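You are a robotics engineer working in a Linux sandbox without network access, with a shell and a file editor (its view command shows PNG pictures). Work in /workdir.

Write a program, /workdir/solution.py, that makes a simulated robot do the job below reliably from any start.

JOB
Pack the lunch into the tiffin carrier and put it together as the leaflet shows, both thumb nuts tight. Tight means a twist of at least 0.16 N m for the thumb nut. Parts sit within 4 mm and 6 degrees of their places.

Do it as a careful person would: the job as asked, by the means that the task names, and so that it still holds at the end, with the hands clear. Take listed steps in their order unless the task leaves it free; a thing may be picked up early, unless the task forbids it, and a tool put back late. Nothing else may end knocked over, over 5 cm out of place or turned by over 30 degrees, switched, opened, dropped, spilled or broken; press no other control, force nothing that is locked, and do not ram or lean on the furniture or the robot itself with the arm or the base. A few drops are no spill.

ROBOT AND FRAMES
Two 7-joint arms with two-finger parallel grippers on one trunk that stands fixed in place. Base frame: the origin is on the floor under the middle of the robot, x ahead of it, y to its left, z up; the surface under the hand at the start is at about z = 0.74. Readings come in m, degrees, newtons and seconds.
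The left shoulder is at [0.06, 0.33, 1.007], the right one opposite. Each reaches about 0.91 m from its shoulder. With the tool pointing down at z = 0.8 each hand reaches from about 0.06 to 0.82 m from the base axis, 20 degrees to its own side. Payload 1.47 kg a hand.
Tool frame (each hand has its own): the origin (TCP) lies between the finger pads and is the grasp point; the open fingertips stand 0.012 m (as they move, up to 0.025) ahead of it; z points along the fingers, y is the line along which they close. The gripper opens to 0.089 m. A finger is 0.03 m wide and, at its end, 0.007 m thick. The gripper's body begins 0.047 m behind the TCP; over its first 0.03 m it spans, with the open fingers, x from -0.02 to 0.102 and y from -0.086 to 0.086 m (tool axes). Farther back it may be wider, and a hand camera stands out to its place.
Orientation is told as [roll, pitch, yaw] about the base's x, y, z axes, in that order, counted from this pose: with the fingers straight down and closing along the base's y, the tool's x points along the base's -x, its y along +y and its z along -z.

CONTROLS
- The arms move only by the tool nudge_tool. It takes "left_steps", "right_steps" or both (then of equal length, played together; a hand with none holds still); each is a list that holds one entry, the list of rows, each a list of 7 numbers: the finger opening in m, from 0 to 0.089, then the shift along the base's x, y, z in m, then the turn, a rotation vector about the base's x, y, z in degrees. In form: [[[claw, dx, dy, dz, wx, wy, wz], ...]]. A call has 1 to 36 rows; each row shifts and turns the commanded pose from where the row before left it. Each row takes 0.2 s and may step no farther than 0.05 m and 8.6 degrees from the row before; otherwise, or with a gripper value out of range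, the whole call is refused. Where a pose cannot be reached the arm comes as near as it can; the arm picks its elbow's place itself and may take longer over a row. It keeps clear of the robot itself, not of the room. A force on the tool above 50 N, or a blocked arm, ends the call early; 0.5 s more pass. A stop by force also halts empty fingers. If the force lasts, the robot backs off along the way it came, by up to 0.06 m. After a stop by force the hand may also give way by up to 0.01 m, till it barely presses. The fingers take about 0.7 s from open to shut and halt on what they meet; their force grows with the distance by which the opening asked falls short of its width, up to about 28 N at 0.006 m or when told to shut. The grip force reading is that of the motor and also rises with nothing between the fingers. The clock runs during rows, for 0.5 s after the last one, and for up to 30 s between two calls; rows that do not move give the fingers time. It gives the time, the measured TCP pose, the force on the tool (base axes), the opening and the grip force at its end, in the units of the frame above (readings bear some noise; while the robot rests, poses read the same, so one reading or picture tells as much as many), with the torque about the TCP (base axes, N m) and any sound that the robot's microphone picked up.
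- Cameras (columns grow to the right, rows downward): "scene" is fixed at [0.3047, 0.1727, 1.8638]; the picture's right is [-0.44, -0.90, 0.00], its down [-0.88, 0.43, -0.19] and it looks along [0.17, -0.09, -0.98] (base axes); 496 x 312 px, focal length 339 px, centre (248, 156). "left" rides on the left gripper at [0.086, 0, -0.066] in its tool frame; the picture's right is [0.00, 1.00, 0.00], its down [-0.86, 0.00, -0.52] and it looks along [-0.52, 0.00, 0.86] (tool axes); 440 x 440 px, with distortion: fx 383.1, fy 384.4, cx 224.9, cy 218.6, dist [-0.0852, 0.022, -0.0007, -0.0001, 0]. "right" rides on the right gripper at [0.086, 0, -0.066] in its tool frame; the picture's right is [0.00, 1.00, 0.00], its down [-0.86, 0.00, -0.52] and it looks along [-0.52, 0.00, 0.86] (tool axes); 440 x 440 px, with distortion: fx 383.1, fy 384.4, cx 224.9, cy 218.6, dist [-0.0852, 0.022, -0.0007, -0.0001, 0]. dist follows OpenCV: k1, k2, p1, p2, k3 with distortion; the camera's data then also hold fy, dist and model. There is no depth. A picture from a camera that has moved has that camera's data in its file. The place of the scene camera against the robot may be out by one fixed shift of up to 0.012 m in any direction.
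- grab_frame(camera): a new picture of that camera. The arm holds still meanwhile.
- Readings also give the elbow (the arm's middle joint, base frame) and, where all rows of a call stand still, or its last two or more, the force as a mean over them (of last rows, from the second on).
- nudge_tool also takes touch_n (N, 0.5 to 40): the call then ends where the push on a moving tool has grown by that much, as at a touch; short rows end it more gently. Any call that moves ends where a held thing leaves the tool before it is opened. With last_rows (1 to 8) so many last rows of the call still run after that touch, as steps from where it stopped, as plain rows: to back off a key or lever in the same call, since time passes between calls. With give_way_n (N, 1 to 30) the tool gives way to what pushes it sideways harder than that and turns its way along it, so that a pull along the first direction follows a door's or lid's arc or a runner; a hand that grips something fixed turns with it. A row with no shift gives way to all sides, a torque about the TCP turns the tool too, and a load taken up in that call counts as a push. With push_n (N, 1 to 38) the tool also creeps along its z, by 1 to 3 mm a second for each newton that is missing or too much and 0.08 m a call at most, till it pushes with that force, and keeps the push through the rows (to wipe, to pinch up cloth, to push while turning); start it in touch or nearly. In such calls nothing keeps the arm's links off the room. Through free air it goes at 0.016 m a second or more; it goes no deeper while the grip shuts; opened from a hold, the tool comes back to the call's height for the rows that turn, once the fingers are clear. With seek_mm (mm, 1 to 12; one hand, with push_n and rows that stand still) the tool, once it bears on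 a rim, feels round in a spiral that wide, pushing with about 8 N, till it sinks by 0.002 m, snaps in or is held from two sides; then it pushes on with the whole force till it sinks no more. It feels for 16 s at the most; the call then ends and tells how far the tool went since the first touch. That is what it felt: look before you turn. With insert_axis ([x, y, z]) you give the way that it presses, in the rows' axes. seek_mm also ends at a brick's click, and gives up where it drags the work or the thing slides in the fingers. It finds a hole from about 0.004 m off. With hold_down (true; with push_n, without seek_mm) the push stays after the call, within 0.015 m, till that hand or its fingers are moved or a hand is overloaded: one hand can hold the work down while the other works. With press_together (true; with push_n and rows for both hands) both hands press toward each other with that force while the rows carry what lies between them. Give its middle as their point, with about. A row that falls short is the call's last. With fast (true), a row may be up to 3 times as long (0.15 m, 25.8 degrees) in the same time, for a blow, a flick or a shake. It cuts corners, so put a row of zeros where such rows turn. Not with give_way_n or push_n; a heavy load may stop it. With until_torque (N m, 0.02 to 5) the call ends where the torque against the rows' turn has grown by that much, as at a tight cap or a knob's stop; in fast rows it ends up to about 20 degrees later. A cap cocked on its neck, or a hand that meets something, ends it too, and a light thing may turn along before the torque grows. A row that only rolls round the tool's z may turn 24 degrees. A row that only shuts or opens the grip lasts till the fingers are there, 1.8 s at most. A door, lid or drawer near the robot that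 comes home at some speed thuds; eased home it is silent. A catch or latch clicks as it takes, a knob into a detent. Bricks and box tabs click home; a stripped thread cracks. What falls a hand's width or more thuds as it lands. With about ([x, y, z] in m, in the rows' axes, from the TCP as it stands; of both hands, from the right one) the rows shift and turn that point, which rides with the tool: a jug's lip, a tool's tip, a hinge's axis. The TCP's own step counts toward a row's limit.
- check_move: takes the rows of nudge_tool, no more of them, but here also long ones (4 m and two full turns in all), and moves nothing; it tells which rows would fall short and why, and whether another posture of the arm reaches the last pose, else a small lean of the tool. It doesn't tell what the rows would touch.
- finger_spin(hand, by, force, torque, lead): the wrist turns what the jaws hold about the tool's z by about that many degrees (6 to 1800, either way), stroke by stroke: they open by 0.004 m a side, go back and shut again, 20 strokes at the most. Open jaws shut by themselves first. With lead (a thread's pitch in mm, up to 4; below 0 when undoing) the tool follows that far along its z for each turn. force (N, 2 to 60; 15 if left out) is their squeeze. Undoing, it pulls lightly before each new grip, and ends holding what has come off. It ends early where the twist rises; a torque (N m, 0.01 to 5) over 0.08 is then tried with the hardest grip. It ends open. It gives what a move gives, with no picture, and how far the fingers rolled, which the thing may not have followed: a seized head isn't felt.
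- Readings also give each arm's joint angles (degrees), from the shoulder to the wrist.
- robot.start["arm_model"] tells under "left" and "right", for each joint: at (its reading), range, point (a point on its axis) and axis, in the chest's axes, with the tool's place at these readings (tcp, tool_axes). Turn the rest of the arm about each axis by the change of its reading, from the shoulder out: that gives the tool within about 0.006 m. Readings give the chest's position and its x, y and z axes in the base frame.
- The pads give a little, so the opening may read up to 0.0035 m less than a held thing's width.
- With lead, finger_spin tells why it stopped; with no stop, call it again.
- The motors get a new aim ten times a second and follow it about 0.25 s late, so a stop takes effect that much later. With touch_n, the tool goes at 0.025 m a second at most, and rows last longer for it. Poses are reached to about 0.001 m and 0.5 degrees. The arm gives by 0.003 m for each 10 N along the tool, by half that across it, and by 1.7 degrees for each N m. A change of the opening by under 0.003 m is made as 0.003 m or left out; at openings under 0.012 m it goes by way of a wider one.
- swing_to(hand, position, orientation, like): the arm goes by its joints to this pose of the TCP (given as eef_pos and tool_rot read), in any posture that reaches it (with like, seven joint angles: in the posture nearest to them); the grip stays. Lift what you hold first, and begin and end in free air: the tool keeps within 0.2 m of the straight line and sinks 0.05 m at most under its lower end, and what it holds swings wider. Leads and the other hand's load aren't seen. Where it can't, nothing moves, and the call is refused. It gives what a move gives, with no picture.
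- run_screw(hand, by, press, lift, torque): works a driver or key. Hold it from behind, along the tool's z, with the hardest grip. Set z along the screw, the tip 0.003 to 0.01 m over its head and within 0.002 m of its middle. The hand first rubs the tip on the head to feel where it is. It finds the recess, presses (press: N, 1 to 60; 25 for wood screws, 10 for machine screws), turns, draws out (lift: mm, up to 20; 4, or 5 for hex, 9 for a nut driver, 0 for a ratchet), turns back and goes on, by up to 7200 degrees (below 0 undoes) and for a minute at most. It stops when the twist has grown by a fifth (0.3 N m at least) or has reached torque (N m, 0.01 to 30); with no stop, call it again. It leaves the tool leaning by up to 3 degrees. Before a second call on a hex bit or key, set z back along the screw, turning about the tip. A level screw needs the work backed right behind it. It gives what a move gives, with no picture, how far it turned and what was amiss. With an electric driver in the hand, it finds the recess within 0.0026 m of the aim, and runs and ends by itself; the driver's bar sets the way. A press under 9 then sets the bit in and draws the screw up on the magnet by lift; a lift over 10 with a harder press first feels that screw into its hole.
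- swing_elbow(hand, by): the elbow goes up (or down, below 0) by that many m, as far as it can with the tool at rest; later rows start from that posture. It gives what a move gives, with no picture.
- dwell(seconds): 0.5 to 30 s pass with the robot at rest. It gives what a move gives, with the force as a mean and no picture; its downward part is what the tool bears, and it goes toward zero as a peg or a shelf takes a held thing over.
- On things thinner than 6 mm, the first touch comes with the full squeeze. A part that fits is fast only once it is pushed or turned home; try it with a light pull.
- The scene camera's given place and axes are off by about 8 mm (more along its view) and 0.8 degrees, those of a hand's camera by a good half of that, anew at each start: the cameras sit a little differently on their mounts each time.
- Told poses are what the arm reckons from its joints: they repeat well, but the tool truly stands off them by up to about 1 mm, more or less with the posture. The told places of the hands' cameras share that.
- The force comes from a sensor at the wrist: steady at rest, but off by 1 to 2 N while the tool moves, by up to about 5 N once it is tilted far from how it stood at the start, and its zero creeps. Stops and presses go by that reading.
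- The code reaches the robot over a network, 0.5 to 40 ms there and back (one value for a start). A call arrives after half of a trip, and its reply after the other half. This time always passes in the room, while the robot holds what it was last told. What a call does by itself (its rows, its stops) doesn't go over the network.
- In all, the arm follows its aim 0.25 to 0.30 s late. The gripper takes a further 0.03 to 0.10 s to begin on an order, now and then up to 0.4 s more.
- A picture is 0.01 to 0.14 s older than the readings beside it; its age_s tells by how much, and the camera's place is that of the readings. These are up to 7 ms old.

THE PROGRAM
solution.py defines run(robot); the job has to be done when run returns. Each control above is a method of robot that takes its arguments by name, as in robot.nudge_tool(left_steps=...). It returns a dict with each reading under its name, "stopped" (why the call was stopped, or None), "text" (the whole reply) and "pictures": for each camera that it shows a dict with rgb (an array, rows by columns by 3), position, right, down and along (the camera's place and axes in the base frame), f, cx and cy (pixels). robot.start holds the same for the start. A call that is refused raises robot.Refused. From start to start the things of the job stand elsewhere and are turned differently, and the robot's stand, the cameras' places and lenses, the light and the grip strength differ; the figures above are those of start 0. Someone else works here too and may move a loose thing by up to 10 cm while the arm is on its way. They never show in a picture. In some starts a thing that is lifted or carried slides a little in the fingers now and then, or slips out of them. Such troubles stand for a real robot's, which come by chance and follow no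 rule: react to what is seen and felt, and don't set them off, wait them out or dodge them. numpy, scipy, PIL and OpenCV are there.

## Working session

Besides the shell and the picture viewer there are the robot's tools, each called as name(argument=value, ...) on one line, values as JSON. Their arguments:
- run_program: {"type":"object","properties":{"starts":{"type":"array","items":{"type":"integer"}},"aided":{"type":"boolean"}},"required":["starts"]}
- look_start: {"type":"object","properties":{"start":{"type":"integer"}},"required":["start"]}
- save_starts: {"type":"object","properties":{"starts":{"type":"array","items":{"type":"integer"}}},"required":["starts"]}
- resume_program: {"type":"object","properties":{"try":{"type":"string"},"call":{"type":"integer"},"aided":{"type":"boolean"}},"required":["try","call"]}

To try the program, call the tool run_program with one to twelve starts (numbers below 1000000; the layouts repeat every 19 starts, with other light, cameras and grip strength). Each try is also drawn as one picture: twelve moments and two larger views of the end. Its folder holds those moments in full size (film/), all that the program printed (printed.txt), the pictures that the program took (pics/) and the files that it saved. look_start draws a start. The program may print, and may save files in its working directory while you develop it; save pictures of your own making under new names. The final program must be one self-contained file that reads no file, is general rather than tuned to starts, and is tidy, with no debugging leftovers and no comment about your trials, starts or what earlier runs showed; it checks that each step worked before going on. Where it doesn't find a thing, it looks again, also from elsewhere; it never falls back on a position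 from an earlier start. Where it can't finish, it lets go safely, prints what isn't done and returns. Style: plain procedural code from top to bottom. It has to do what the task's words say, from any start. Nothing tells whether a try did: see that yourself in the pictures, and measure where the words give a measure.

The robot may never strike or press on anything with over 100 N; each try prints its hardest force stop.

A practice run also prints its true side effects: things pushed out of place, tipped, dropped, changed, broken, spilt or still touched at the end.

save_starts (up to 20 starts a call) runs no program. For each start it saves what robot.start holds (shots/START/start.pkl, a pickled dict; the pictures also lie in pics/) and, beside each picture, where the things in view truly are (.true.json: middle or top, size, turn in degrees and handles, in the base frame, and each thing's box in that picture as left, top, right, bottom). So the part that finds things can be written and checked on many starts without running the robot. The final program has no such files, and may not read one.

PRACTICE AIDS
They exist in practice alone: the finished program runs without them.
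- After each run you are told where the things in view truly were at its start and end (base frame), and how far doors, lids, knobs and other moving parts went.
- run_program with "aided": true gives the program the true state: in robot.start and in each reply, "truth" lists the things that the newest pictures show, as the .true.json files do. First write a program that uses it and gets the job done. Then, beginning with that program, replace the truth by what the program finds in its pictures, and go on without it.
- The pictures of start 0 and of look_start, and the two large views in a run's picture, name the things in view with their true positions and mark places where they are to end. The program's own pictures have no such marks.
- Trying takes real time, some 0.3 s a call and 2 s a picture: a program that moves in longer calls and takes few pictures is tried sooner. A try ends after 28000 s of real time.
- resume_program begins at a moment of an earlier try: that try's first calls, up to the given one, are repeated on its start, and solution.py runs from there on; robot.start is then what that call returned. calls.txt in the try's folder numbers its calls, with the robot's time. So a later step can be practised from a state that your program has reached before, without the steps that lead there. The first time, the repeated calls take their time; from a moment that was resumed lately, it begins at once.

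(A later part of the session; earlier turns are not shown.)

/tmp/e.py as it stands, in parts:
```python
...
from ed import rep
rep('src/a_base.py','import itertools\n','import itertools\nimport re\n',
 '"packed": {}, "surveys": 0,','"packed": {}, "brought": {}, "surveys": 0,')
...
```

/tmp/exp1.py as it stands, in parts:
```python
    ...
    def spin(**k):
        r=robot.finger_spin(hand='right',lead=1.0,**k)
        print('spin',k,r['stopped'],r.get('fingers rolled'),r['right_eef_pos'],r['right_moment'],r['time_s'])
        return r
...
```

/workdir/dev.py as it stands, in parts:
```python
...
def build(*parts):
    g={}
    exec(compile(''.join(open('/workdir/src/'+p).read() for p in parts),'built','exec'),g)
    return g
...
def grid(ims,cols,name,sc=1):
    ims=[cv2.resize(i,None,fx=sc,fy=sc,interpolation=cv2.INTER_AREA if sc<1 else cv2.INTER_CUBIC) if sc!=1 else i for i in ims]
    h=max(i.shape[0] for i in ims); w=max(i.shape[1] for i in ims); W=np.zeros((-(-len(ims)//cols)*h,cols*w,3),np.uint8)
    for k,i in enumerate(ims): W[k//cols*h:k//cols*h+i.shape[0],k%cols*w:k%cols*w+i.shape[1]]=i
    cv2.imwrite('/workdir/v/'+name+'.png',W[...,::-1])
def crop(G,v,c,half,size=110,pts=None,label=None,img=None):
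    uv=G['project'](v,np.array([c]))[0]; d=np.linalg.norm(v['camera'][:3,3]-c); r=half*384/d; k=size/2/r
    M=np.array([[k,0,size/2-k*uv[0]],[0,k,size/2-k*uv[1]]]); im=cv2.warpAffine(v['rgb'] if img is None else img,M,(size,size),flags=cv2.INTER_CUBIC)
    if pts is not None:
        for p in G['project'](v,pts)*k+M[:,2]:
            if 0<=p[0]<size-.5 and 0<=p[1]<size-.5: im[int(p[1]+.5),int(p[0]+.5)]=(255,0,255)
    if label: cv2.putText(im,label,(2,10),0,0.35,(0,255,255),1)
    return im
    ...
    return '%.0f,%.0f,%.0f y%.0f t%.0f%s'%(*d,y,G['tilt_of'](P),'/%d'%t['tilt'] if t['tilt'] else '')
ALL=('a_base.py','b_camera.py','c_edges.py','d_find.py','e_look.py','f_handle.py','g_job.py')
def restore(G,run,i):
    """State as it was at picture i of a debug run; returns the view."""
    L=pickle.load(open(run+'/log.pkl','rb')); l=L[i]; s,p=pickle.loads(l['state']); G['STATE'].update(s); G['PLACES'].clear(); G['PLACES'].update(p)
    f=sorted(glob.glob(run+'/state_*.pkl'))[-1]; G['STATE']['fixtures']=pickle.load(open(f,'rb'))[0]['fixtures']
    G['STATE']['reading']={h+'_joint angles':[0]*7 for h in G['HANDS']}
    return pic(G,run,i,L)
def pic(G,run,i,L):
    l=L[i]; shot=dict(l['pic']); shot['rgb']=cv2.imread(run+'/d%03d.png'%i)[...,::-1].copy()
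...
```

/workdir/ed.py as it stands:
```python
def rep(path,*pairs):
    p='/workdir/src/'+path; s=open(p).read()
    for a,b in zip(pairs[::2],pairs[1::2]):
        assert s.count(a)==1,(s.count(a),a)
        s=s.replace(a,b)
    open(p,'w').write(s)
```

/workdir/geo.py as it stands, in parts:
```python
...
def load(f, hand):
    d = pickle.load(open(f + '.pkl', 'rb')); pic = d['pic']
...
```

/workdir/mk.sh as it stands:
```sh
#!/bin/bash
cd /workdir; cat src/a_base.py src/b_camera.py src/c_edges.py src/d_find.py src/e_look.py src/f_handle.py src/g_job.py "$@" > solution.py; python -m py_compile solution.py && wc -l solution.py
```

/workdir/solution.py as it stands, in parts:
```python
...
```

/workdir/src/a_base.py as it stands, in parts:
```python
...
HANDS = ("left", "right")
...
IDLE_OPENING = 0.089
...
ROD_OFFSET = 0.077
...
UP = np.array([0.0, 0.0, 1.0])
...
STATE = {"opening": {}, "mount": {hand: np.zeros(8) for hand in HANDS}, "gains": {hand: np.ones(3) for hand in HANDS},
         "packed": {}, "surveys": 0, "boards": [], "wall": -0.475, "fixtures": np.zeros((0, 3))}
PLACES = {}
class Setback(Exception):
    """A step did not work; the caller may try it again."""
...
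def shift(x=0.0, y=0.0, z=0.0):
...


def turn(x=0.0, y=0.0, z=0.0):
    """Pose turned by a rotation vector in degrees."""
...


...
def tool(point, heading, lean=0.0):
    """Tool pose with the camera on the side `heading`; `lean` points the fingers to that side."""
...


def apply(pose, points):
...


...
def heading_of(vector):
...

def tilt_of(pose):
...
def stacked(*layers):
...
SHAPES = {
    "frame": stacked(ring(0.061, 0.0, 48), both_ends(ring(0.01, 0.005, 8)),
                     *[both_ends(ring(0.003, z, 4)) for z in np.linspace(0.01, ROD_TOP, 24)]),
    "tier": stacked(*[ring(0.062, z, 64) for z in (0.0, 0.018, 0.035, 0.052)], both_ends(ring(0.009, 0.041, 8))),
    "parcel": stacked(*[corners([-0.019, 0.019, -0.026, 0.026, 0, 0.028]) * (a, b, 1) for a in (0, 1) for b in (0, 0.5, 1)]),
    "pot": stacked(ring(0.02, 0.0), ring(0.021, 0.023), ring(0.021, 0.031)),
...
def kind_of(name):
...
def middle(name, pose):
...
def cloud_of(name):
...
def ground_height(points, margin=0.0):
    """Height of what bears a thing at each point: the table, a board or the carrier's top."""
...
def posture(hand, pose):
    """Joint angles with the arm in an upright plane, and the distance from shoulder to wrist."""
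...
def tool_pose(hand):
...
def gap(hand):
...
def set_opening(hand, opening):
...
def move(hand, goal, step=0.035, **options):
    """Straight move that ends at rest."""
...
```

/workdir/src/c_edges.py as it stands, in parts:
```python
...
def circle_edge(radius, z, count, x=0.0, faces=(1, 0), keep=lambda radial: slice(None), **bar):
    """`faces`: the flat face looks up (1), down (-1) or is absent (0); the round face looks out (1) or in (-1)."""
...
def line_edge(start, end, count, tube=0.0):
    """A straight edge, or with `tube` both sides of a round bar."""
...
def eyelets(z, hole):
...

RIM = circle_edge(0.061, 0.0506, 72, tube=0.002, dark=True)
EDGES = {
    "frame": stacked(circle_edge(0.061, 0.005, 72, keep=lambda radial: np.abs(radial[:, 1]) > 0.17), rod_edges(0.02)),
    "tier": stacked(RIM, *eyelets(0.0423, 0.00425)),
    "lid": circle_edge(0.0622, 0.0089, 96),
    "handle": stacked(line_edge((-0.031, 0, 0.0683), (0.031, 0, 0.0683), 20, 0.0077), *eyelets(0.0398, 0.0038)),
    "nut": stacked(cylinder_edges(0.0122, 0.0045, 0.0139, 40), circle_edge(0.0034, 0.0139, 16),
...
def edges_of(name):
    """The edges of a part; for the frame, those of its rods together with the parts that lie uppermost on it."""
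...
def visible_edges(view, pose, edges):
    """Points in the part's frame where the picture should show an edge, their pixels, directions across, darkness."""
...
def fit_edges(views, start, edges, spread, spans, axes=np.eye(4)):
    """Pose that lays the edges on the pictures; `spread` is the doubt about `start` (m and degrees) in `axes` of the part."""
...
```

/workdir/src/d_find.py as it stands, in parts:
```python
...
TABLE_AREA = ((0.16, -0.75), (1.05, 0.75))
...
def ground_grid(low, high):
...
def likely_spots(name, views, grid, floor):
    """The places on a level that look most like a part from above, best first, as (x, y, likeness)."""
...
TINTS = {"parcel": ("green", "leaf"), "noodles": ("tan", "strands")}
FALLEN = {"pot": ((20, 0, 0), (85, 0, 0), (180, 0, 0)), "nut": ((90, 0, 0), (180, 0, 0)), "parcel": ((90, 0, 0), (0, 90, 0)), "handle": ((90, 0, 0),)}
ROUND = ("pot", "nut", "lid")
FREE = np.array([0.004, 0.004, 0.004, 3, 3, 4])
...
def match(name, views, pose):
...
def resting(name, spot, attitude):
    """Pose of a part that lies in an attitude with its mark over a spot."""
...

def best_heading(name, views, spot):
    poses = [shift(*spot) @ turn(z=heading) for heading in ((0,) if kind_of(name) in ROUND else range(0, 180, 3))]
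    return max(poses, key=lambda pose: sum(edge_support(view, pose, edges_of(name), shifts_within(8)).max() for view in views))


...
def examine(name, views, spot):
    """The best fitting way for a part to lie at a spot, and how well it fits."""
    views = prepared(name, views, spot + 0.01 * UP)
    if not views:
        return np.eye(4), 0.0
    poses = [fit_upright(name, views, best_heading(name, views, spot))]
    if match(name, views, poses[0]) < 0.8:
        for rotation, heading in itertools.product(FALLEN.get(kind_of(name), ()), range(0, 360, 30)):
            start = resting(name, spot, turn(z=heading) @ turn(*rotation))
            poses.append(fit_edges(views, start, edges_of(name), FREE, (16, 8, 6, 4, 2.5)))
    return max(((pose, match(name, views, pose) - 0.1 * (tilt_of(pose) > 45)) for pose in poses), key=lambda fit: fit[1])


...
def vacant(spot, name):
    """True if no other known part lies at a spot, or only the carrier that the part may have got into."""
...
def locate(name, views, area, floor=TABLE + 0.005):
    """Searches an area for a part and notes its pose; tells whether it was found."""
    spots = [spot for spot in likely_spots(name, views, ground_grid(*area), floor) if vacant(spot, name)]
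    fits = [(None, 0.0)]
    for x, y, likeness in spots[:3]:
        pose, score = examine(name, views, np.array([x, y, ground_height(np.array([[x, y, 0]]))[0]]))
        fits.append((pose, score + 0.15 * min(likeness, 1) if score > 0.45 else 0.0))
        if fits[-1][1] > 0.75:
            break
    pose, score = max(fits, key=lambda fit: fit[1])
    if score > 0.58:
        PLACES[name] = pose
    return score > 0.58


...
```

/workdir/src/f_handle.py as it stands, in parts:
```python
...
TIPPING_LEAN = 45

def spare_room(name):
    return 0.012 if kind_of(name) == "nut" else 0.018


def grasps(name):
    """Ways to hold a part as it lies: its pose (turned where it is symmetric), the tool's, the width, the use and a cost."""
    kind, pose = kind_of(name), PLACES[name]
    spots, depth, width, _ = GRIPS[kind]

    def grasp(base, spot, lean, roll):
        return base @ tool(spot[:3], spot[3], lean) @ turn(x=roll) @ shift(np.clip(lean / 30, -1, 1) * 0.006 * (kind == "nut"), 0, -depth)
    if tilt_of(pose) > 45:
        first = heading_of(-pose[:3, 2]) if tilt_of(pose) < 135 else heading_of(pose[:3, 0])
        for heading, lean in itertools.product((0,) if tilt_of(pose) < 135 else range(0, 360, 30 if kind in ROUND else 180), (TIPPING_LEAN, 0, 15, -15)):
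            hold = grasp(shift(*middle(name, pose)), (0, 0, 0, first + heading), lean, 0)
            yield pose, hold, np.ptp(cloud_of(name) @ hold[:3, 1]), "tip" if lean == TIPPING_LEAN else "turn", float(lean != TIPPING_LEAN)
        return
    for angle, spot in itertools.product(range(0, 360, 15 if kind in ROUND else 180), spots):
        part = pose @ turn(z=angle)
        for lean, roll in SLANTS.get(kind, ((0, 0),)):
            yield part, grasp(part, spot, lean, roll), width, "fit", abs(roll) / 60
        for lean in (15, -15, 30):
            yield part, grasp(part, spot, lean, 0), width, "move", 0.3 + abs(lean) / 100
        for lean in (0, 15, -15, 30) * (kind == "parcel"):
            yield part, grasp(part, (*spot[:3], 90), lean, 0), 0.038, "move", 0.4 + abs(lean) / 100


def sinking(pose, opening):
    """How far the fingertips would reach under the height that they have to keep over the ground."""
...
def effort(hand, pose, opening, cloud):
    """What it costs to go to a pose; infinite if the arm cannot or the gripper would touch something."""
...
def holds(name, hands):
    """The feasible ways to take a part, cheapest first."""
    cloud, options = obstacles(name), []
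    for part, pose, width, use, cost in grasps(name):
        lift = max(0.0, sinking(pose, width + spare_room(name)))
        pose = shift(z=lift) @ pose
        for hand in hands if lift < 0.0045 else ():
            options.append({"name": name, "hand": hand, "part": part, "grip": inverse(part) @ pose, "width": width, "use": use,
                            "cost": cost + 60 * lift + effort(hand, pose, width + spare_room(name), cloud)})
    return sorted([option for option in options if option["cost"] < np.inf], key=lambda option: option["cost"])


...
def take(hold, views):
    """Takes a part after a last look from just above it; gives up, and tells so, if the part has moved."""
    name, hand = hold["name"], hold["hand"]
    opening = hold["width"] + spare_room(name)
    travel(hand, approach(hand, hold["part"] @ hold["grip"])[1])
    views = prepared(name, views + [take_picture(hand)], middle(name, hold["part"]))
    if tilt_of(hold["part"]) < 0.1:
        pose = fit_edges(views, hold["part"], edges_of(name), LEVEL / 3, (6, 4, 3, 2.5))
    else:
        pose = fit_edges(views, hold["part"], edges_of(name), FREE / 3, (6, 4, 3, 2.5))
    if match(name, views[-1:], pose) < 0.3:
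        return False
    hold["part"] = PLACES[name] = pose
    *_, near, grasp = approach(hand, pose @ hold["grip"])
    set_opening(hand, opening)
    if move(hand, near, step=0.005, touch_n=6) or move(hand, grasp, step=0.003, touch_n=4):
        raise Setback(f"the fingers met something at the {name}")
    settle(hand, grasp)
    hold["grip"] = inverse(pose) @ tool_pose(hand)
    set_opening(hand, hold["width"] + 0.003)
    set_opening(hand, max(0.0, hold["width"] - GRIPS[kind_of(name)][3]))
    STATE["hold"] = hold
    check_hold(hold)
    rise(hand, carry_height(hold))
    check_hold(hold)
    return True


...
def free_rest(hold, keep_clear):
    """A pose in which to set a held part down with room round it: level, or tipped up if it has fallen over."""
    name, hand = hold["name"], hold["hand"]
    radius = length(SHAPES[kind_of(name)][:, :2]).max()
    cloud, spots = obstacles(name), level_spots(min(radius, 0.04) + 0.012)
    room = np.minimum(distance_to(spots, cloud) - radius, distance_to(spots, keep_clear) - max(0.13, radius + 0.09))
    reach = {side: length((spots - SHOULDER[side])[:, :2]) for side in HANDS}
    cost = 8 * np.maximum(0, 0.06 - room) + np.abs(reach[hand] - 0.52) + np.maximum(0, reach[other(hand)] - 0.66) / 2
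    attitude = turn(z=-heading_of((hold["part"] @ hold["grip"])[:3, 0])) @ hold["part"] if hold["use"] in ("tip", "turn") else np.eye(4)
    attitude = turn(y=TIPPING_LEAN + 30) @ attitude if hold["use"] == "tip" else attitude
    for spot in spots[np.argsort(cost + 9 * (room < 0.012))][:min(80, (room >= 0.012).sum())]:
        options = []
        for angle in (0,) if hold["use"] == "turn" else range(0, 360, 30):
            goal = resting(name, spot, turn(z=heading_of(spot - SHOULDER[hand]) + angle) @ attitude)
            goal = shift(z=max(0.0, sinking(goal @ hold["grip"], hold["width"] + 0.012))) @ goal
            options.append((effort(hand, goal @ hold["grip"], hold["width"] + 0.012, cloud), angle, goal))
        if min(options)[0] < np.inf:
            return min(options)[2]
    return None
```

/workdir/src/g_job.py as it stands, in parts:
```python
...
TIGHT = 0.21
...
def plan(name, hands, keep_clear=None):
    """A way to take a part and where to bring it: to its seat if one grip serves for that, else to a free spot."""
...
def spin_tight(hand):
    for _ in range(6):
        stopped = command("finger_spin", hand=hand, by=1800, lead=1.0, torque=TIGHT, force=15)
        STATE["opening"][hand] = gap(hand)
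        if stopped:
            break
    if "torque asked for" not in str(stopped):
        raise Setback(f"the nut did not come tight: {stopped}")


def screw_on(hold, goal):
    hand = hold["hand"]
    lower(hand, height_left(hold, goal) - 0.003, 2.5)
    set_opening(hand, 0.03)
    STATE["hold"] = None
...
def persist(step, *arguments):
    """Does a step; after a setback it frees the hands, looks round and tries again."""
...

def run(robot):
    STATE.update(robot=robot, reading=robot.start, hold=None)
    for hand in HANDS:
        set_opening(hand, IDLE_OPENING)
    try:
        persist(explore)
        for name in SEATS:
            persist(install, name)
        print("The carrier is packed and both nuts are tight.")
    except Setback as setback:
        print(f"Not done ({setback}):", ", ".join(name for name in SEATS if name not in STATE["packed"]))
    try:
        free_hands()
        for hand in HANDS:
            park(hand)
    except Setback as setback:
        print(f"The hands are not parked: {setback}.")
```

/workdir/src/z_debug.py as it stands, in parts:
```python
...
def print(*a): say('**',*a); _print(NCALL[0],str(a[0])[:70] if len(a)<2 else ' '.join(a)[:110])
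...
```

```bash
cd /workdir && sed -i "s/rep('src\//rep('/" /tmp/e.py && python /tmp/e.py && cat > resume.py <<'EOF'
"""python resume.py RUN CALL [prelude code] [steps...]: builds solution.py with the debug wrapper and a saved state."""
import sys,subprocess,base64,zlib
run,call=sys.argv[1],int(sys.argv[2]); pre=sys.argv[3] if len(sys.argv)>3 else ''
b=open('/workdir/runs/%s/state_%04d.pkl'%(run,call),'rb').read()
open('/tmp/z_resume.py','w').write('import base64,zlib\nRESUME=(zlib.decompress(base64.b64decode(%r)),*%r)\n'%(base64.b64encode(zlib.compress(b)).decode(),sys.argv[4:])+('def PRELUDE():\n    '+pre+'\n' if pre else ''))
subprocess.run(['/workdir/mk.sh','src/z_debug.py','/tmp/z_resume.py'])
EOF
python resume.py 017_start3 818 "spin('right',SNUG); s=min(seats('nut 1'),key=lambda s:(PLACES['frame']@s)[1,3]); confirm('nut 1',s,'right')"; python - <<'EOF'
import sys; sys.path.insert(0,'/workdir')
from dev import *
G=build(*ALL); t=np.vstack([G['corners'](b) for b in G['finger_boxes'](.03)[:1]]); print(np.vstack(np.linspace(t,t.reshape(-1,2,4,3)[:,::-1].reshape(-1,3),3))[[0,8,16]])
EOF
```

```text
1635 solution.py
[[-0.015       0.015       0.01455341]
 [ 0.          0.015       0.01455341]
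 [ 0.015       0.015       0.01455341]]
```

resume_program(try="017_start3", call=960, aided=true)

```text
start 3: the program ran to its end; ended at 1962 s after 321 calls; force stops 0; side effects: none; picture: runs/022_start3/film.png
truly, at the start (base frame, m): tiffin frame middle [0.416, 0.119, 0.838], turned -79.0 degrees; green tier middle [0.326, 0.511, 0.776], turned -159.0 degrees; yellow tier middle [0.343, 0.323, 0.776], turned -90.0 degrees; pink tier middle [0.562, 0.433, 0.776], turned 111.0 degrees; sticky rice parcel middle [0.414, -0.335, 0.759], turned 6.0 degrees; dressing pot middle [0.5, -0.038, 0.765], turned 138.0 degrees; sticky rice parcel middle [0.267, 0.111, 0.754], turned 126.0 degrees; peanut pot middle [0.293, -0.344, 0.755], turned 97.0 degrees; noodle salad helping middle [0.42, -0.065, 0.765], turned 90.0 degrees; tiffin lid middle [0.469, -0.208, 0.764], turned 1.0 degrees; carrying handle middle [0.565, -0.13, 0.788], turned 90.0 degrees; thumb nut middle [0.261, -0.22, 0.747], turned 165.0 degrees; thumb nut middle [0.336, -0.192, 0.757], turned 68.0 degrees; lunch board middle [0.44, -0.16, 0.745], turned -90.0 degrees; tier board middle [0.44, 0.416, 0.745], turned -89.0 degrees
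truly, at the end (base frame, m): tiffin frame middle [0.475, 0.16, 0.838], turned -85.0 degrees; green tier middle [0.474, 0.159, 0.771], turned 95.0 degrees; yellow tier middle [0.476, 0.16, 0.819], turned -85.0 degrees; pink tier middle [0.475, 0.16, 0.867], turned 95.0 degrees; tiffin lid middle [0.476, 0.162, 0.902], turned 41.0 degrees; carrying handle middle [0.475, 0.16, 0.921], turned 95.0 degrees; thumb nut middle [0.481, 0.083, 0.93], turned -79.0 degrees; thumb nut middle [0.468, 0.237, 0.93], turned -146.0 degrees; tier board middle [0.44, 0.416, 0.745], turned -89.0 degrees
127 Setback: the nut did not come tight: the grip shut on nothing.
316 The carrier is packed and both nuts are tight.
```

```bash
cd /workdir && cut -c1-150 runs/022_start3/dbg.txt | grep -v "stop finger_spin the twist"
```

```text
   1 1357s   spin 0.06 231.0 4 [0.4292, 0.0405, 0.9542] [-0.01, -0.05, 0.02] [-0.4, -0.1, -0.1]
  13 1370s carrier right 3 [0.4142 0.1166 0.74  ] 101.05 m0.44/0.79  [-0.8  0.6  0.2] y0.0 t0/0
  13 1370s confirm nut 1 m0.90 fit [-0.1 -0.1 -0.4] 1 t1 seat  [-0.   1.1  0. ] y0.0 t0/0
  15 1373s == install('nut 2',)
  24 1381s carrier right 6 [0.4148 0.1167 0.74  ] 100.72 m0.47/0.68  [-0.2  0.7  0.2] y-0.3 t0/0
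  30 1387s look right nut 2 at [ 0.336 -0.192  0.757] err [0.4 0.3 0. ] y0.0 t0/0
  50 1412s take right nut 2 move True c0.48 at [ 0.336 -0.192  0.757] err [0.4 0.3 0. ] y0.0 t0/0 gap 0.0236 24.9
  54 1416s held 9 moved [0.5 0.9 0.2] [ 0.  -0.9 -0. ] m0.85  [ 0.7  1.  -0.2] y0.0 t1/0
  64 1428s   lower 28.0 left 2.6 z 0.7799 [0.1, -0.2, -0.5] [0.0, 0.05, -0.02]
  71 1436s put nut 2 [ 0.512 -0.078  0.75 ]
  80 1446s carrier right 13 [0.4144 0.1168 0.74  ] 100.90 m0.46/0.75  [-0.6  0.8  0.2] y-0.1 t0/0
  86 1453s look right nut 2 at [ 0.512 -0.079  0.757] err [-0.2  0.5  0. ] y0.0 t0/0
 106 1478s take right nut 2 fit True c0.00 at [ 0.512 -0.079  0.757] err [-0.1  0.5  0. ] y0.0 t0/0 gap 0.0236 24.9
 109 1480s held 16 moved [0.3 0.1 0.1] [ 0.1 -1.3  0. ] m0.90  [ 0.4  0.6 -0.3] y0.0 t1/0
 109 1480s   seen 0.71
 109 1480s   rod [ 0.8 -0.2] m0.73
 119 1491s   lower 10.5 left -0.3 z 0.9589 [-0.4, 0.1, 0.0] [-0.03, -0.04, 0.02]
 120 1492s   lower 4.5 left 3.1 z 0.9575 [-0.5, 0.1, 0.2] [-0.04, -0.05, 0.02]
 126 1563s   spin 0.06 1080.0 7 [0.4152, 0.2069, 0.9569] [0.01, -0.01, 0.02] [-0.2, -0.2, 0.2]
 127 1597s   stop finger_spin the grip shut on nothing
 127 1597s   spin 0.06 180.0 2 [0.4216, 0.2126, 0.9544] [-0.02, -0.02, 0.02] [-0.3, 0.0, 0.2]
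 127 1597s ** Setback: the nut did not come tight: the grip shut on nothing.
 174 1645s   survey nut 2 [ 176.  501. -178.] 104 0
 174 1645s   wall -0.532 missing []
 183 1658s carrier right 33 [0.4722 0.1594 0.74  ] 96.47 m0.63/0.77  [1.2 1.4 0.2] y-0.5 t0/0
 183 1658s confirm nut 2 m0.88 fit [-1.4  1.1  1.9] -2 t1 seat  [ 1.5  0.9 -3. ] y0.0 t0/0
 183 1658s == tighten('nut 1', 0.1)
 193 1672s carrier left 36 [0.471  0.1584 0.74  ] 98.04 m0.46/0.49  [-0.   0.4  0.2] y1.0 t0/0
 200 1695s   spin 0.1 1.0 2 [0.4816, 0.0826, 0.9522] [0.15, -0.01, 0.01] [0.0, -0.9, -0.3]
 203 1699s == tighten('nut 2', 0.1)
 212 1708s carrier left 39 [0.4741 0.1599 0.74  ] 96.01 m0.46/0.49  [-0.9 -0.1  0.2] y1.0 t0/0
 219 1767s   spin 0.1 533.0 6 [0.468, 0.2364, 0.9492] [0.13, 0.07, 0.01] [0.5, -0.7, -0.1]
 222 1771s == tighten('nut 1', 0.21)
 231 1780s carrier left 42 [0.4747 0.1606 0.74  ] 95.45 m0.56/0.71  [-0.3  0.6  0.2] y0.4 t0/0
 244 1806s   spin 0.21 1.0 2 [0.4815, 0.083, 0.952] [0.16, 0.03, 0.01] [0.1, -1.0, 0.1]
 247 1810s == tighten('nut 2', 0.21)
 256 1820s carrier left 45 [0.4747 0.1602 0.74  ] 95.25 m0.58/0.72  [-0.3  0.2  0.2] y0.2 t0/0
 269 1863s   spin 0.21 193.0 4 [0.4685, 0.2363, 0.9511] [0.07, 0.03, 0.01] [0.2, -0.3, -0.1]
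 272 1867s == tighten('nut 1', 0.21)
 281 1877s carrier left 48 [0.4747 0.1603 0.74  ] 95.10 m0.57/0.74  [-0.3  0.3  0.2] y0.1 t0/0
 288 1897s   spin 0.21 1.0 2 [0.4811, 0.0831, 0.9522] [0.1, 0.07, 0.0] [0.5, -0.6, -0.5]
 291 1901s == tighten('nut 2', 0.21)
 300 1911s carrier left 51 [0.4749 0.16   0.74  ] 95.02 m0.59/0.76  [-0.1  0.   0.2] y0.0 t0/0
 313 1952s   spin 0.21 152.0 4 [0.468, 0.2362, 0.9516] [0.03, 0.15, 0.01] [1.0, -0.1, -0.5]
 316 1956s ** The carrier is packed and both nuts are tight.
 321 1962s == end 1656 s real, 17 s cpu
```

```bash
cd /workdir && python - <<'EOF'
import pickle
L=pickle.load(open('runs/022_start3/log.pkl','rb')); last=None
for i,l in enumerate(L):
    if l['tag']!='carrier' or L[i-1]['tag']=='carrier' and L[i-1]['call']>l['call']-5 and i: continue
    T={}
    for t in l['truth']:
        if t['name']=='thumb nut' and t['centre'][2]>.9: T['n%d'%(1+(t['centre'][1]>.17))]=(t['centre'][2],t['yaw'])
        if t['name'] in('carrying handle','pink tier','tiffin lid','tiffin frame'): T[t['name'][-5:]]=(t['centre'][2],t['yaw'],t['tilt'])
    print(l['call'],T)
print(L[-1]['truth'][0])
EOF
grep -n "finger_spin" runs/022_start3/calls.txt | xargs
```

```text
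7 {'frame': (0.838, -79.0, 0), ' tier': (0.867, 101.0, 0), 'n lid': (0.901, 27.0, 0), 'andle': (0.921, 101.0, 0), 'n1': (0.93, 31.0)}
18 {'frame': (0.838, -79.0, 0), ' tier': (0.867, 101.0, 0), 'n lid': (0.901, 27.0, 0), 'andle': (0.921, 101.0, 0), 'n1': (0.93, 31.0)}
74 {'frame': (0.838, -79.0, 0), ' tier': (0.867, 101.0, 0), 'n lid': (0.901, 27.0, 0), 'andle': (0.921, 101.0, 0), 'n1': (0.93, 31.0)}
177 {'frame': (0.838, -83.0, 0), ' tier': (0.868, 97.0, 1), 'n lid': (0.903, 43.0, 1), 'andle': (0.922, 97.0, 1), 'n1': (0.93, -82.0), 'n2': (0.933, -17.0)}
206 {'frame': (0.838, -85.0, 0), ' tier': (0.868, 95.0, 1), 'n lid': (0.903, 41.0, 1), 'andle': (0.922, 95.0, 1), 'n1': (0.93, -79.0), 'n2': (0.933, -19.0)}
225 {'frame': (0.838, -85.0, 0), ' tier': (0.867, 95.0, 0), 'n lid': (0.902, 41.0, 0), 'andle': (0.921, 95.0, 0), 'n1': (0.93, -79.0), 'n2': (0.931, 136.0)}
250 {'frame': (0.838, -85.0, 0), ' tier': (0.867, 95.0, 0), 'n lid': (0.902, 41.0, 0), 'andle': (0.921, 95.0, 0), 'n1': (0.93, -79.0), 'n2': (0.931, 136.0)}
275 {'frame': (0.838, -85.0, 0), ' tier': (0.867, 95.0, 0), 'n lid': (0.902, 41.0, 0), 'andle': (0.921, 95.0, 0), 'n1': (0.93, -79.0), 'n2': (0.93, -54.0)}
294 {'frame': (0.838, -85.0, 0), ' tier': (0.867, 95.0, 0), 'n lid': (0.902, 41.0, 0), 'andle': (0.921, 95.0, 0), 'n1': (0.93, -79.0), 'n2': (0.93, -54.0)}
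{'name': 'tiffin frame', 'centre': [0.475, 0.16, 0.838], 'size': [0.172, 0.124, 0.197], 'yaw': -85.0, 'tilt': 0, 'foot_top_z': [0.74, 0.936]}
959:959 1263.3 s finger_spin 960:960 1323.4 s finger_spin 961:961 1357.1 s finger_spin 1086:1086 1563.1 s finger_spin 1087:1087 1596.8 s finger_spin 1160:1160 1694.8 s finger_spin 1179:1179 1766.9 s finger_spin 1204:1204 1806.4 s finger_spin 1229:1229 1863.3 s finger_spin 1248:1248 1897.4 s finger_spin 1273:1273 1952.3 s finger_spin
```

```bash
cd /workdir && cat > /tmp/e.py <<'EOF'
import sys; sys.path.insert(0,'/workdir')
from ed import rep
rep('g_job.py','SNUG, FIRM, TIGHT = 0.06, 0.1, 0.21  # N m','SNUG, TIGHT = 0.06, 0.21  # N m',
'"""Turns the nut between the fingers until it resists with a torque, and lifts the hand off it."""\n    for _ in range(5):','"""Turns the nut between the fingers until it resists with a torque; returns the degrees that it took."""\n    rolled = 0.0\n    for _ in range(5):',
'''        STATE["opening"][hand] = gap(hand)
        if stopped:''','''        STATE["opening"][hand] = gap(hand)
        rolled += abs(STATE["reading"].get("fingers rolled", 0.0))
        if stopped:''',
'''        raise Setback(f"the nut did not come tight: {stopped}")
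    move(hand, shift(z=0.03)''','''        raise Setback(f"the nut did not come tight: {stopped}")
    return rolled


def leave_nut(hand):
    set_opening(hand, 0.034)
    move(hand, shift(z=0.03)''',
'''    """Sets a nut on its thread and runs it down snug; tightened alone, it would lever the stack up on the other side."""''',
'''    """Runs a nut down to its seat. The first one is eased off again, since alone it would lever the stack up."""''',
'''    spin(hand, SNUG)
''','''    spin(hand, SNUG)
    if hold["name"] == "nut 1":
        set_opening(hand, 0.0)
        move(hand, tool_pose(hand) @ turn(z=-70))
    leave_nut(hand)
''',
'def tighten(name, torque):\n','def tighten(name):\n    """Tightens a nut; returns the degrees by which it still turned."""\n',
'''    spin(hand, torque)

''','''    rolled = spin(hand, TIGHT)
    leave_nut(hand)
    return rolled

''',
'''def run(robot):''','''def tighten_in_turn():
    """Goes from nut to nut until neither of them gives any more."""
    rolls = []
    for name in ("nut 1", "nut 2") * 6:
        rolls.append(persist(tighten, name))
        if len(rolls) > 2 and max(rolls[-2:]) < 15:
            return
    raise Setback("the nuts keep giving")


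def run(robot):''',
'''        for torque, name in itertools.product((FIRM, TIGHT, TIGHT), ("nut 1", "nut 2")):
            persist(tighten, name, torque)
''','''        tighten_in_turn()
''')
EOF
python /tmp/e.py; grep -n "" runs/016_start14/dbg.txt | sed -n '/install(.handle/,$p' | cut -c1-150 | head -20
cat > t4.py <<'EOF'
from dev import *
G=build(*ALL); globals().update({k:v for k,v in G.items() if not k.startswith('__') and k not in('grid',)}); ims=[]
run='runs/016_start14'; L=pickle.load(open(run+'/log.pkl','rb'))
for i,l in enumerate(L):
    t=[t for t in l['truth'] or [] if t['name']=='carrying handle']
    if t and t[0]['tilt']>40 and len(ims)<12:
        v=restore(G,run,i); print(i,l['tag'],t[0]) if not ims else print(i,l['tag'],end='; ')
        ims.append(crop(G,v,np.array(t[0]['centre']),0.11,260,label=str(i)))
grid(ims,4,'x')
EOF
python t4.py
```

```text
96: 772  993s == install('handle',)
97: 781 1002s carrier right 129 [0.5625 0.0072 0.74  ] 89.83 m0.70  [-0.5  0.2  0.2] y-0.2 t0/0
98: 787 1008s look right handle at [ 0.652 -0.237  0.788] err [-0.5  0.4  0. ] y0.4 t0/0
99: 807 1032s take right handle fit True c0.09 at [ 0.652 -0.237  0.788] err [-0.5  0.3  0. ] y0.4 t0/0 gap 0.0155 19.9
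100: 810 1035s held 132 moved [-2.  -0.7  3.4] [-0.5  1.6  0.2] m0.58  [ 0.4 -0.4  2.8] y-0.1 t2/0
101: 810 1035s   seen 1.00
102: 820 1046s   lower 10.5 left -0.3 z 1.0098 [0.2, -0.1, -0.8] [-0.03, -0.03, -0.01]
103: 823 1052s   lower 51.1 left 6.4 z 0.9653 [-0.5, 0.1, -0.5] [-0.03, -0.07, 0.01]
104: 825 1052s held 133 moved [-1.4 -0.3 -0.4] [-0.3  0.9 -0.1] m0.54  [-0.4 -0.4  2.6] y-0.2 t1/0
105: 829 1057s   lower 8.5 left 5.7 z 0.9649 [-0.4, 0.0, 0.7] [-0.01, -0.05, 0.01]
106: 831 1058s held 134 moved [ 0.3 -0.1  0.7] [-0.1 -0.3  0. ] m0.52  [ 0.  -0.7  3.4] y-0.1 t1/0
107: 835 1063s   lower 8.2 left 6.6 z 0.9651 [0.0, 0.0, 0.7] [-0.03, -0.02, 0.01]
108: 837 1064s held 135 moved [ 0.1 -0.1 -0.2] [-0.1  0.   0. ] m0.51  [-0.   0.1  3.4] y-0.1 t1/0
109: 840 1068s   lower 8.0 left 6.3 z 0.965 [-0.1, 0.0, 0.2] [-0.01, -0.02, 0.0]
110: 842 1068s held 136 moved [0.2 0.1 0.2] [ 0.  -0.1  0. ] m0.52  [ 0.3 -0.1  3.4] y-0.1 t1/0
111: 846 1073s   lower 8.2 left 6.4 z 0.9649 [-0.2, 0.2, 0.6] [-0.04, -0.04, -0.01]
112: 848 1074s held 137 moved [-0.4  0.3 -0.3] [ 0.1  0.2 -0. ] m0.52  [-0.1 -0.4  3.1] y-0.1 t1/0
113: 851 1078s   lower 7.8 left 6.2 z 0.965 [0.1, 0.0, 0.2] [0.0, -0.05, 0.0]
114: 853 1079s held 138 moved [ 0.  -0.3 -0. ] [-0. -0.  0.] m0.52  [ 0.  -0.4  3.1] y-0.1 t1/0
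115: 856 1082s   lower 7.7 left 6.1 z 0.965 [-0.1, 0.5, 0.1] [-0.06, 0.0, 0.0]
140 survey {'name': 'carrying handle', 'centre': [0.546, -0.208, 0.759], 'size': [0.172, 0.018, 0.076], 'yaw': 10.0, 'tilt': 92, 'foot_top_z': [0.749, 0.769]}
141 survey; 142 survey; 143 survey; 144 survey; 145 survey; 146 survey; 147 survey; 148 survey; 149 survey; 150 survey; 151 survey; 
```

View /workdir/v/x.png

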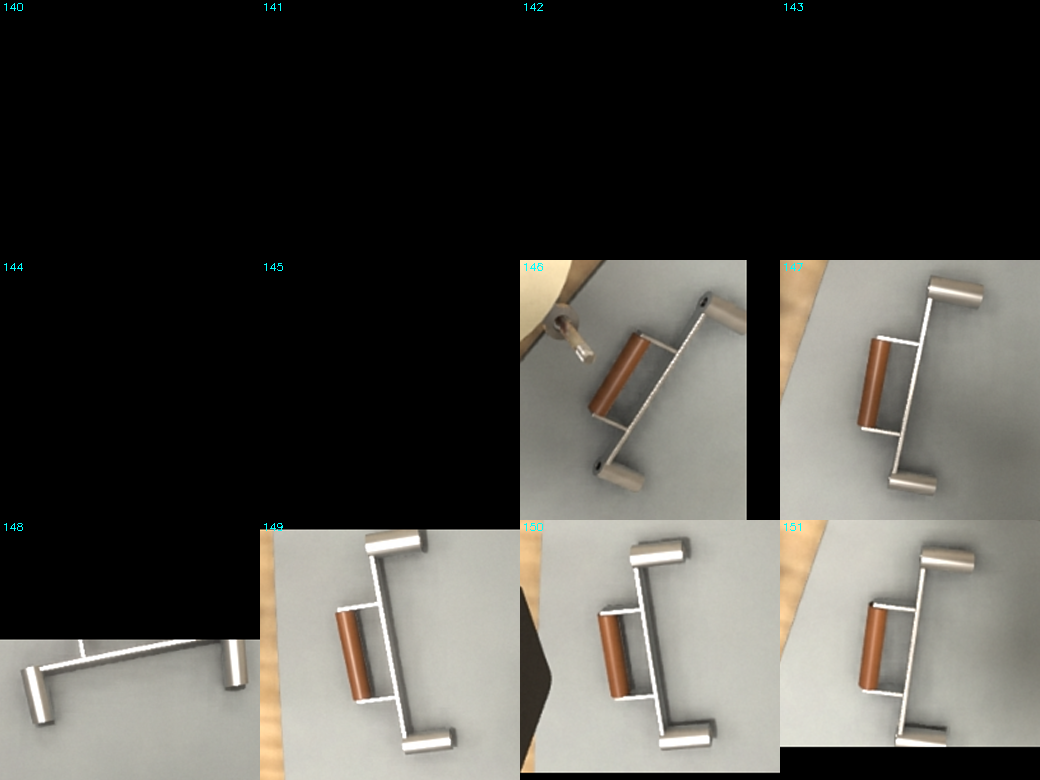

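```bash
cd /workdir && cat > /tmp/e.py <<'EOF'
import sys; sys.path.insert(0,'/workdir')
from ed import rep
rep('c_edges.py','''RIM = circle_edge(''','''def from_the_side(*edges):
    """Edges that count only where a part is seen from the side of its y axis."""
    edges = stacked(*edges)
    edges[:, 6:12] = 0, 1, -1.5, 0, -1, -1.5
    return edges


RIM = circle_edge(''',
'''0.0077), *eyelets(0.0398, 0.0038)),''','''0.0077), *eyelets(0.0398, 0.0038), from_the_side(
        line_edge((-0.064, 0, 0.0385), (0.064, 0, 0.0385), 24, 0.002), *[edge for side in (1, -1) for edge in (
            line_edge((side * ROD_OFFSET, 0, 0.003), (side * ROD_OFFSET, 0, 0.034), 10, 0.009),
            line_edge((side * 0.035, 0, 0.044), (side * 0.035, 0, 0.058), 5, 0.002))])),''')
rep('d_find.py','''def best_heading(name, views, spot):
    poses = [shift(*spot) @ turn(z=heading) for heading in ((0,) if kind_of(name) in ROUND else range(0, 180, 3))]
''','''def best_heading(name, views, spot, attitude=np.eye(4)):
    headings = (0,) if kind_of(name) in ROUND else range(0, 360 if tilt_of(attitude) else 180, 3)
    poses = [resting(name, spot, turn(z=heading) @ attitude) for heading in headings]
''',
'''        for rotation, heading in itertools.product(FALLEN.get(kind_of(name), ()), range(0, 360, 30)):
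            start = resting(name, spot, turn(z=heading) @ turn(*rotation))
            poses.append(fit_edges(views, start, edges_of(name), FREE, (16, 8, 6, 4, 2.5)))
''','''        starts = [best_heading(name, views, spot, turn(x=92))] if name == "handle" else [
            resting(name, spot, turn(z=heading) @ turn(*rotation)) for rotation in FALLEN.get(kind_of(name), ()) for heading in range(0, 360, 30)]
        poses += [fit_edges(views, start, edges_of(name), FREE, (16, 8, 6, 4, 2.5)) for start in starts]
''',
', "handle": ((90, 0, 0),)}','}',
'''    spots = [spot for spot in likely_spots(name, views, ground_grid(*area), floor) if vacant(spot, name)]
    fits = [(None, 0.0)]
    for x, y, likeness in spots[:3]:
''','''    levels = (floor, floor - 0.06) if name == "handle" else (floor,)  # its wooden bar lies low once it has fallen over
    spots = [spot for level in levels for spot in likely_spots(name, views, ground_grid(*area), level) if vacant(spot, name)]
    fits = [(None, 0.0)]
    for x, y, likeness in sorted(spots, key=lambda spot: -spot[2])[:3]:
''')
rep('f_handle.py','''            yield pose, hold, np.ptp(cloud_of(name) @ hold[:3, 1]), "tip"''','''            width = np.ptp(cloud_of(name) @ hold[:3, 1])
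            if kind == "handle":  # across its two posts
                hold, width = tool(apply(pose, 0.063 * UP) + (0.011 + abs(lean) / 8000) * UP, first + heading, lean), 0.0746
            yield pose, hold, width, "tip"''',
'''def spare_room(name):
    return 0.012 if kind_of(name) == "nut" else 0.018
''','''def wide_enough(name, width):
    return min(IDLE_OPENING, width + (0.012 if kind_of(name) == "nut" else 0.018))
''','sinking(pose, width + spare_room(name))','sinking(pose, wide_enough(name, width))','pose, width + spare_room(name), cloud','pose, wide_enough(name, width), cloud',
'''    opening = hold["width"] + spare_room(name)
''','','    set_opening(hand, opening)\n    if move(hand, near','    set_opening(hand, wide_enough(name, hold["width"]))\n    if move(hand, near',
'''    attitude = turn(y=TIPPING_LEAN + 30) @ attitude if hold["use"] == "tip" else attitude
''','''    if hold["use"] == "tip":  # beside a low part the camera would meet the table before it is quite upright
        attitude = turn(y=tilt_of(attitude) if name == "handle" else TIPPING_LEAN + 30) @ attitude
''',
'''            options.append((effort(hand, goal @ hold["grip"], hold["width"] + 0.012, cloud), angle, goal))
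''','''            wobbly = name == "handle" and np.ptp(ground_height(apply(goal, SHAPES[name] * 1.1))) > 0
            options.append((np.inf if wobbly else effort(hand, goal @ hold["grip"], hold["width"] + 0.012, cloud), angle, goal))
''')
EOF
python /tmp/e.py; grep -n "spare_room" src/*.py; cat > t4.py <<'EOF'
from dev import *
G=build(*ALL); globals().update({k:v for k,v in G.items() if not k.startswith('__') and k not in('grid',)}); ims=[]
run='runs/016_start14'; L=pickle.load(open(run+'/log.pkl','rb'))
restore(G,run,151); V=[pic(G,run,i,L) for i in range(139,152)]; print([v['tag'] for v in V][:2],list(STATE['packed'])[-1])
PLACES.pop('handle',None); t0=time.time()
print(locate('handle',V,TABLE_AREA),time.time()-t0); P=PLACES['handle']; print(middle('handle',P).round(4),tilt_of(P),heading_of(P[:3,0]),P[2,0],match('handle',V,P))
for v in V[7:13]: ims.append(crop(G,v,middle('handle',P),0.1,330,apply(P,visible_edges(v,P,EDGES['handle'])[0])))
grid(ims,3,'x')
STATE['reading']={h+'_joint angles':[0]*7 for h in HANDS}
for a in range(0,360,30):
    c=middle('handle',P); PLACES['handle']=shift(*c)@turn(z=a)@shift(*-c)@P
    try:
        hold,seat,rest=plan('handle',HANDS); g=rest@hold['grip']; print(a,hold['hand'],hold['use'],'%.2f'%hold['cost'],rest[:3,3].round(3),'tilt %.0f'%tilt_of(rest),'tool',g[:3,3].round(3),posture(hold['hand'],g)[0].round(),posture(hold['hand'],hold['part']@hold['grip'])[0].round())
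    except Setback as e: print(a,e)
EOF
python t4.py
```

```text
['held handle', 'survey'] lid
True 4.965955495834351
[ 0.5463 -0.2079  0.7605] 94.47983792144255 -170.1699482567934 -0.008208493392901457 0.6396039603960396
0 right turn 1.11 [ 0.632 -0.225  0.764] tilt 94 tool [ 0.57  -0.236  0.77 ] [ 10.  26.   0. 117.   0.  36.  -0.] [ 17.  24.   0. 121.   0.  35.  97.]
30 right turn 1.07 [ 0.632 -0.225  0.764] tilt 94 tool [ 0.57  -0.236  0.77 ] [ 10.  26.   0. 117.   0.  36.   0.] [ 17.  22.   0. 124.   0.  34.  67.]
60 right tip 0.09 [ 0.56  -0.238  0.75 ] tilt 0 tool [ 0.571 -0.251  0.812] [-6. 49.  0. 77.  0. 94. 32.] [ 33.  27.   0. 148.   0. -26.  43.]
90 right turn 1.01 [ 0.632 -0.225  0.764] tilt 94 tool [ 0.57  -0.236  0.77 ] [ 10.  26.   0. 117.   0.  36.   0.] [ 14.  20.   0. 127.   0.  33.   5.]
120 right tip 0.08 [ 0.56  -0.238  0.75 ] tilt 0 tool [ 0.571 -0.251  0.812] [-6. 49.  0. 77.  0. 94. 32.] [ -1.  27.   0. 150.   0. -35. -31.]
150 right tip 0.12 [ 0.56  -0.238  0.75 ] tilt 0 tool [ 0.571 -0.251  0.812] [-6. 49.  0. 77.  0. 94. 32.] [ -9.  27.   0. 137.   0.   5. -74.]
180 right tip 0.17 [ 0.56  -0.238  0.75 ] tilt 0 tool [ 0.571 -0.251  0.812] [-6. 49.  0. 77.  0. 94. 32.] [  -8.   34.    0.  114.    0.   49. -115.]
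210 right tip 0.20 [ 0.56  -0.238  0.75 ] tilt 0 tool [ 0.571 -0.251  0.812] [-6. 49.  0. 77.  0. 94. 32.] [  -3.   47.    0.   87.    0.   81. -143.]
240 right turn 1.16 [ 0.632 -0.225  0.764] tilt 94 tool [ 0.57  -0.236  0.77 ] [ 10.  26.   0. 117.   0.  36.   0.] [  13.   27.    0.  116.    0.   37. -147.]
270 there is no way to take the handle
300 right turn 1.17 [ 0.632 -0.225  0.764] tilt 94 tool [ 0.57  -0.236  0.77 ] [ 10.  26.   0. 117.   0.  36.   0.] [ 15.  27.   0. 116.   0.  37. 155.]
330 right turn 1.14 [ 0.632 -0.225  0.764] tilt 94 tool [ 0.57  -0.236  0.77 ] [ 10.  26.   0. 117.   0.  36.   0.] [ 16.  26.   0. 118.   0.  36. 127.]
```

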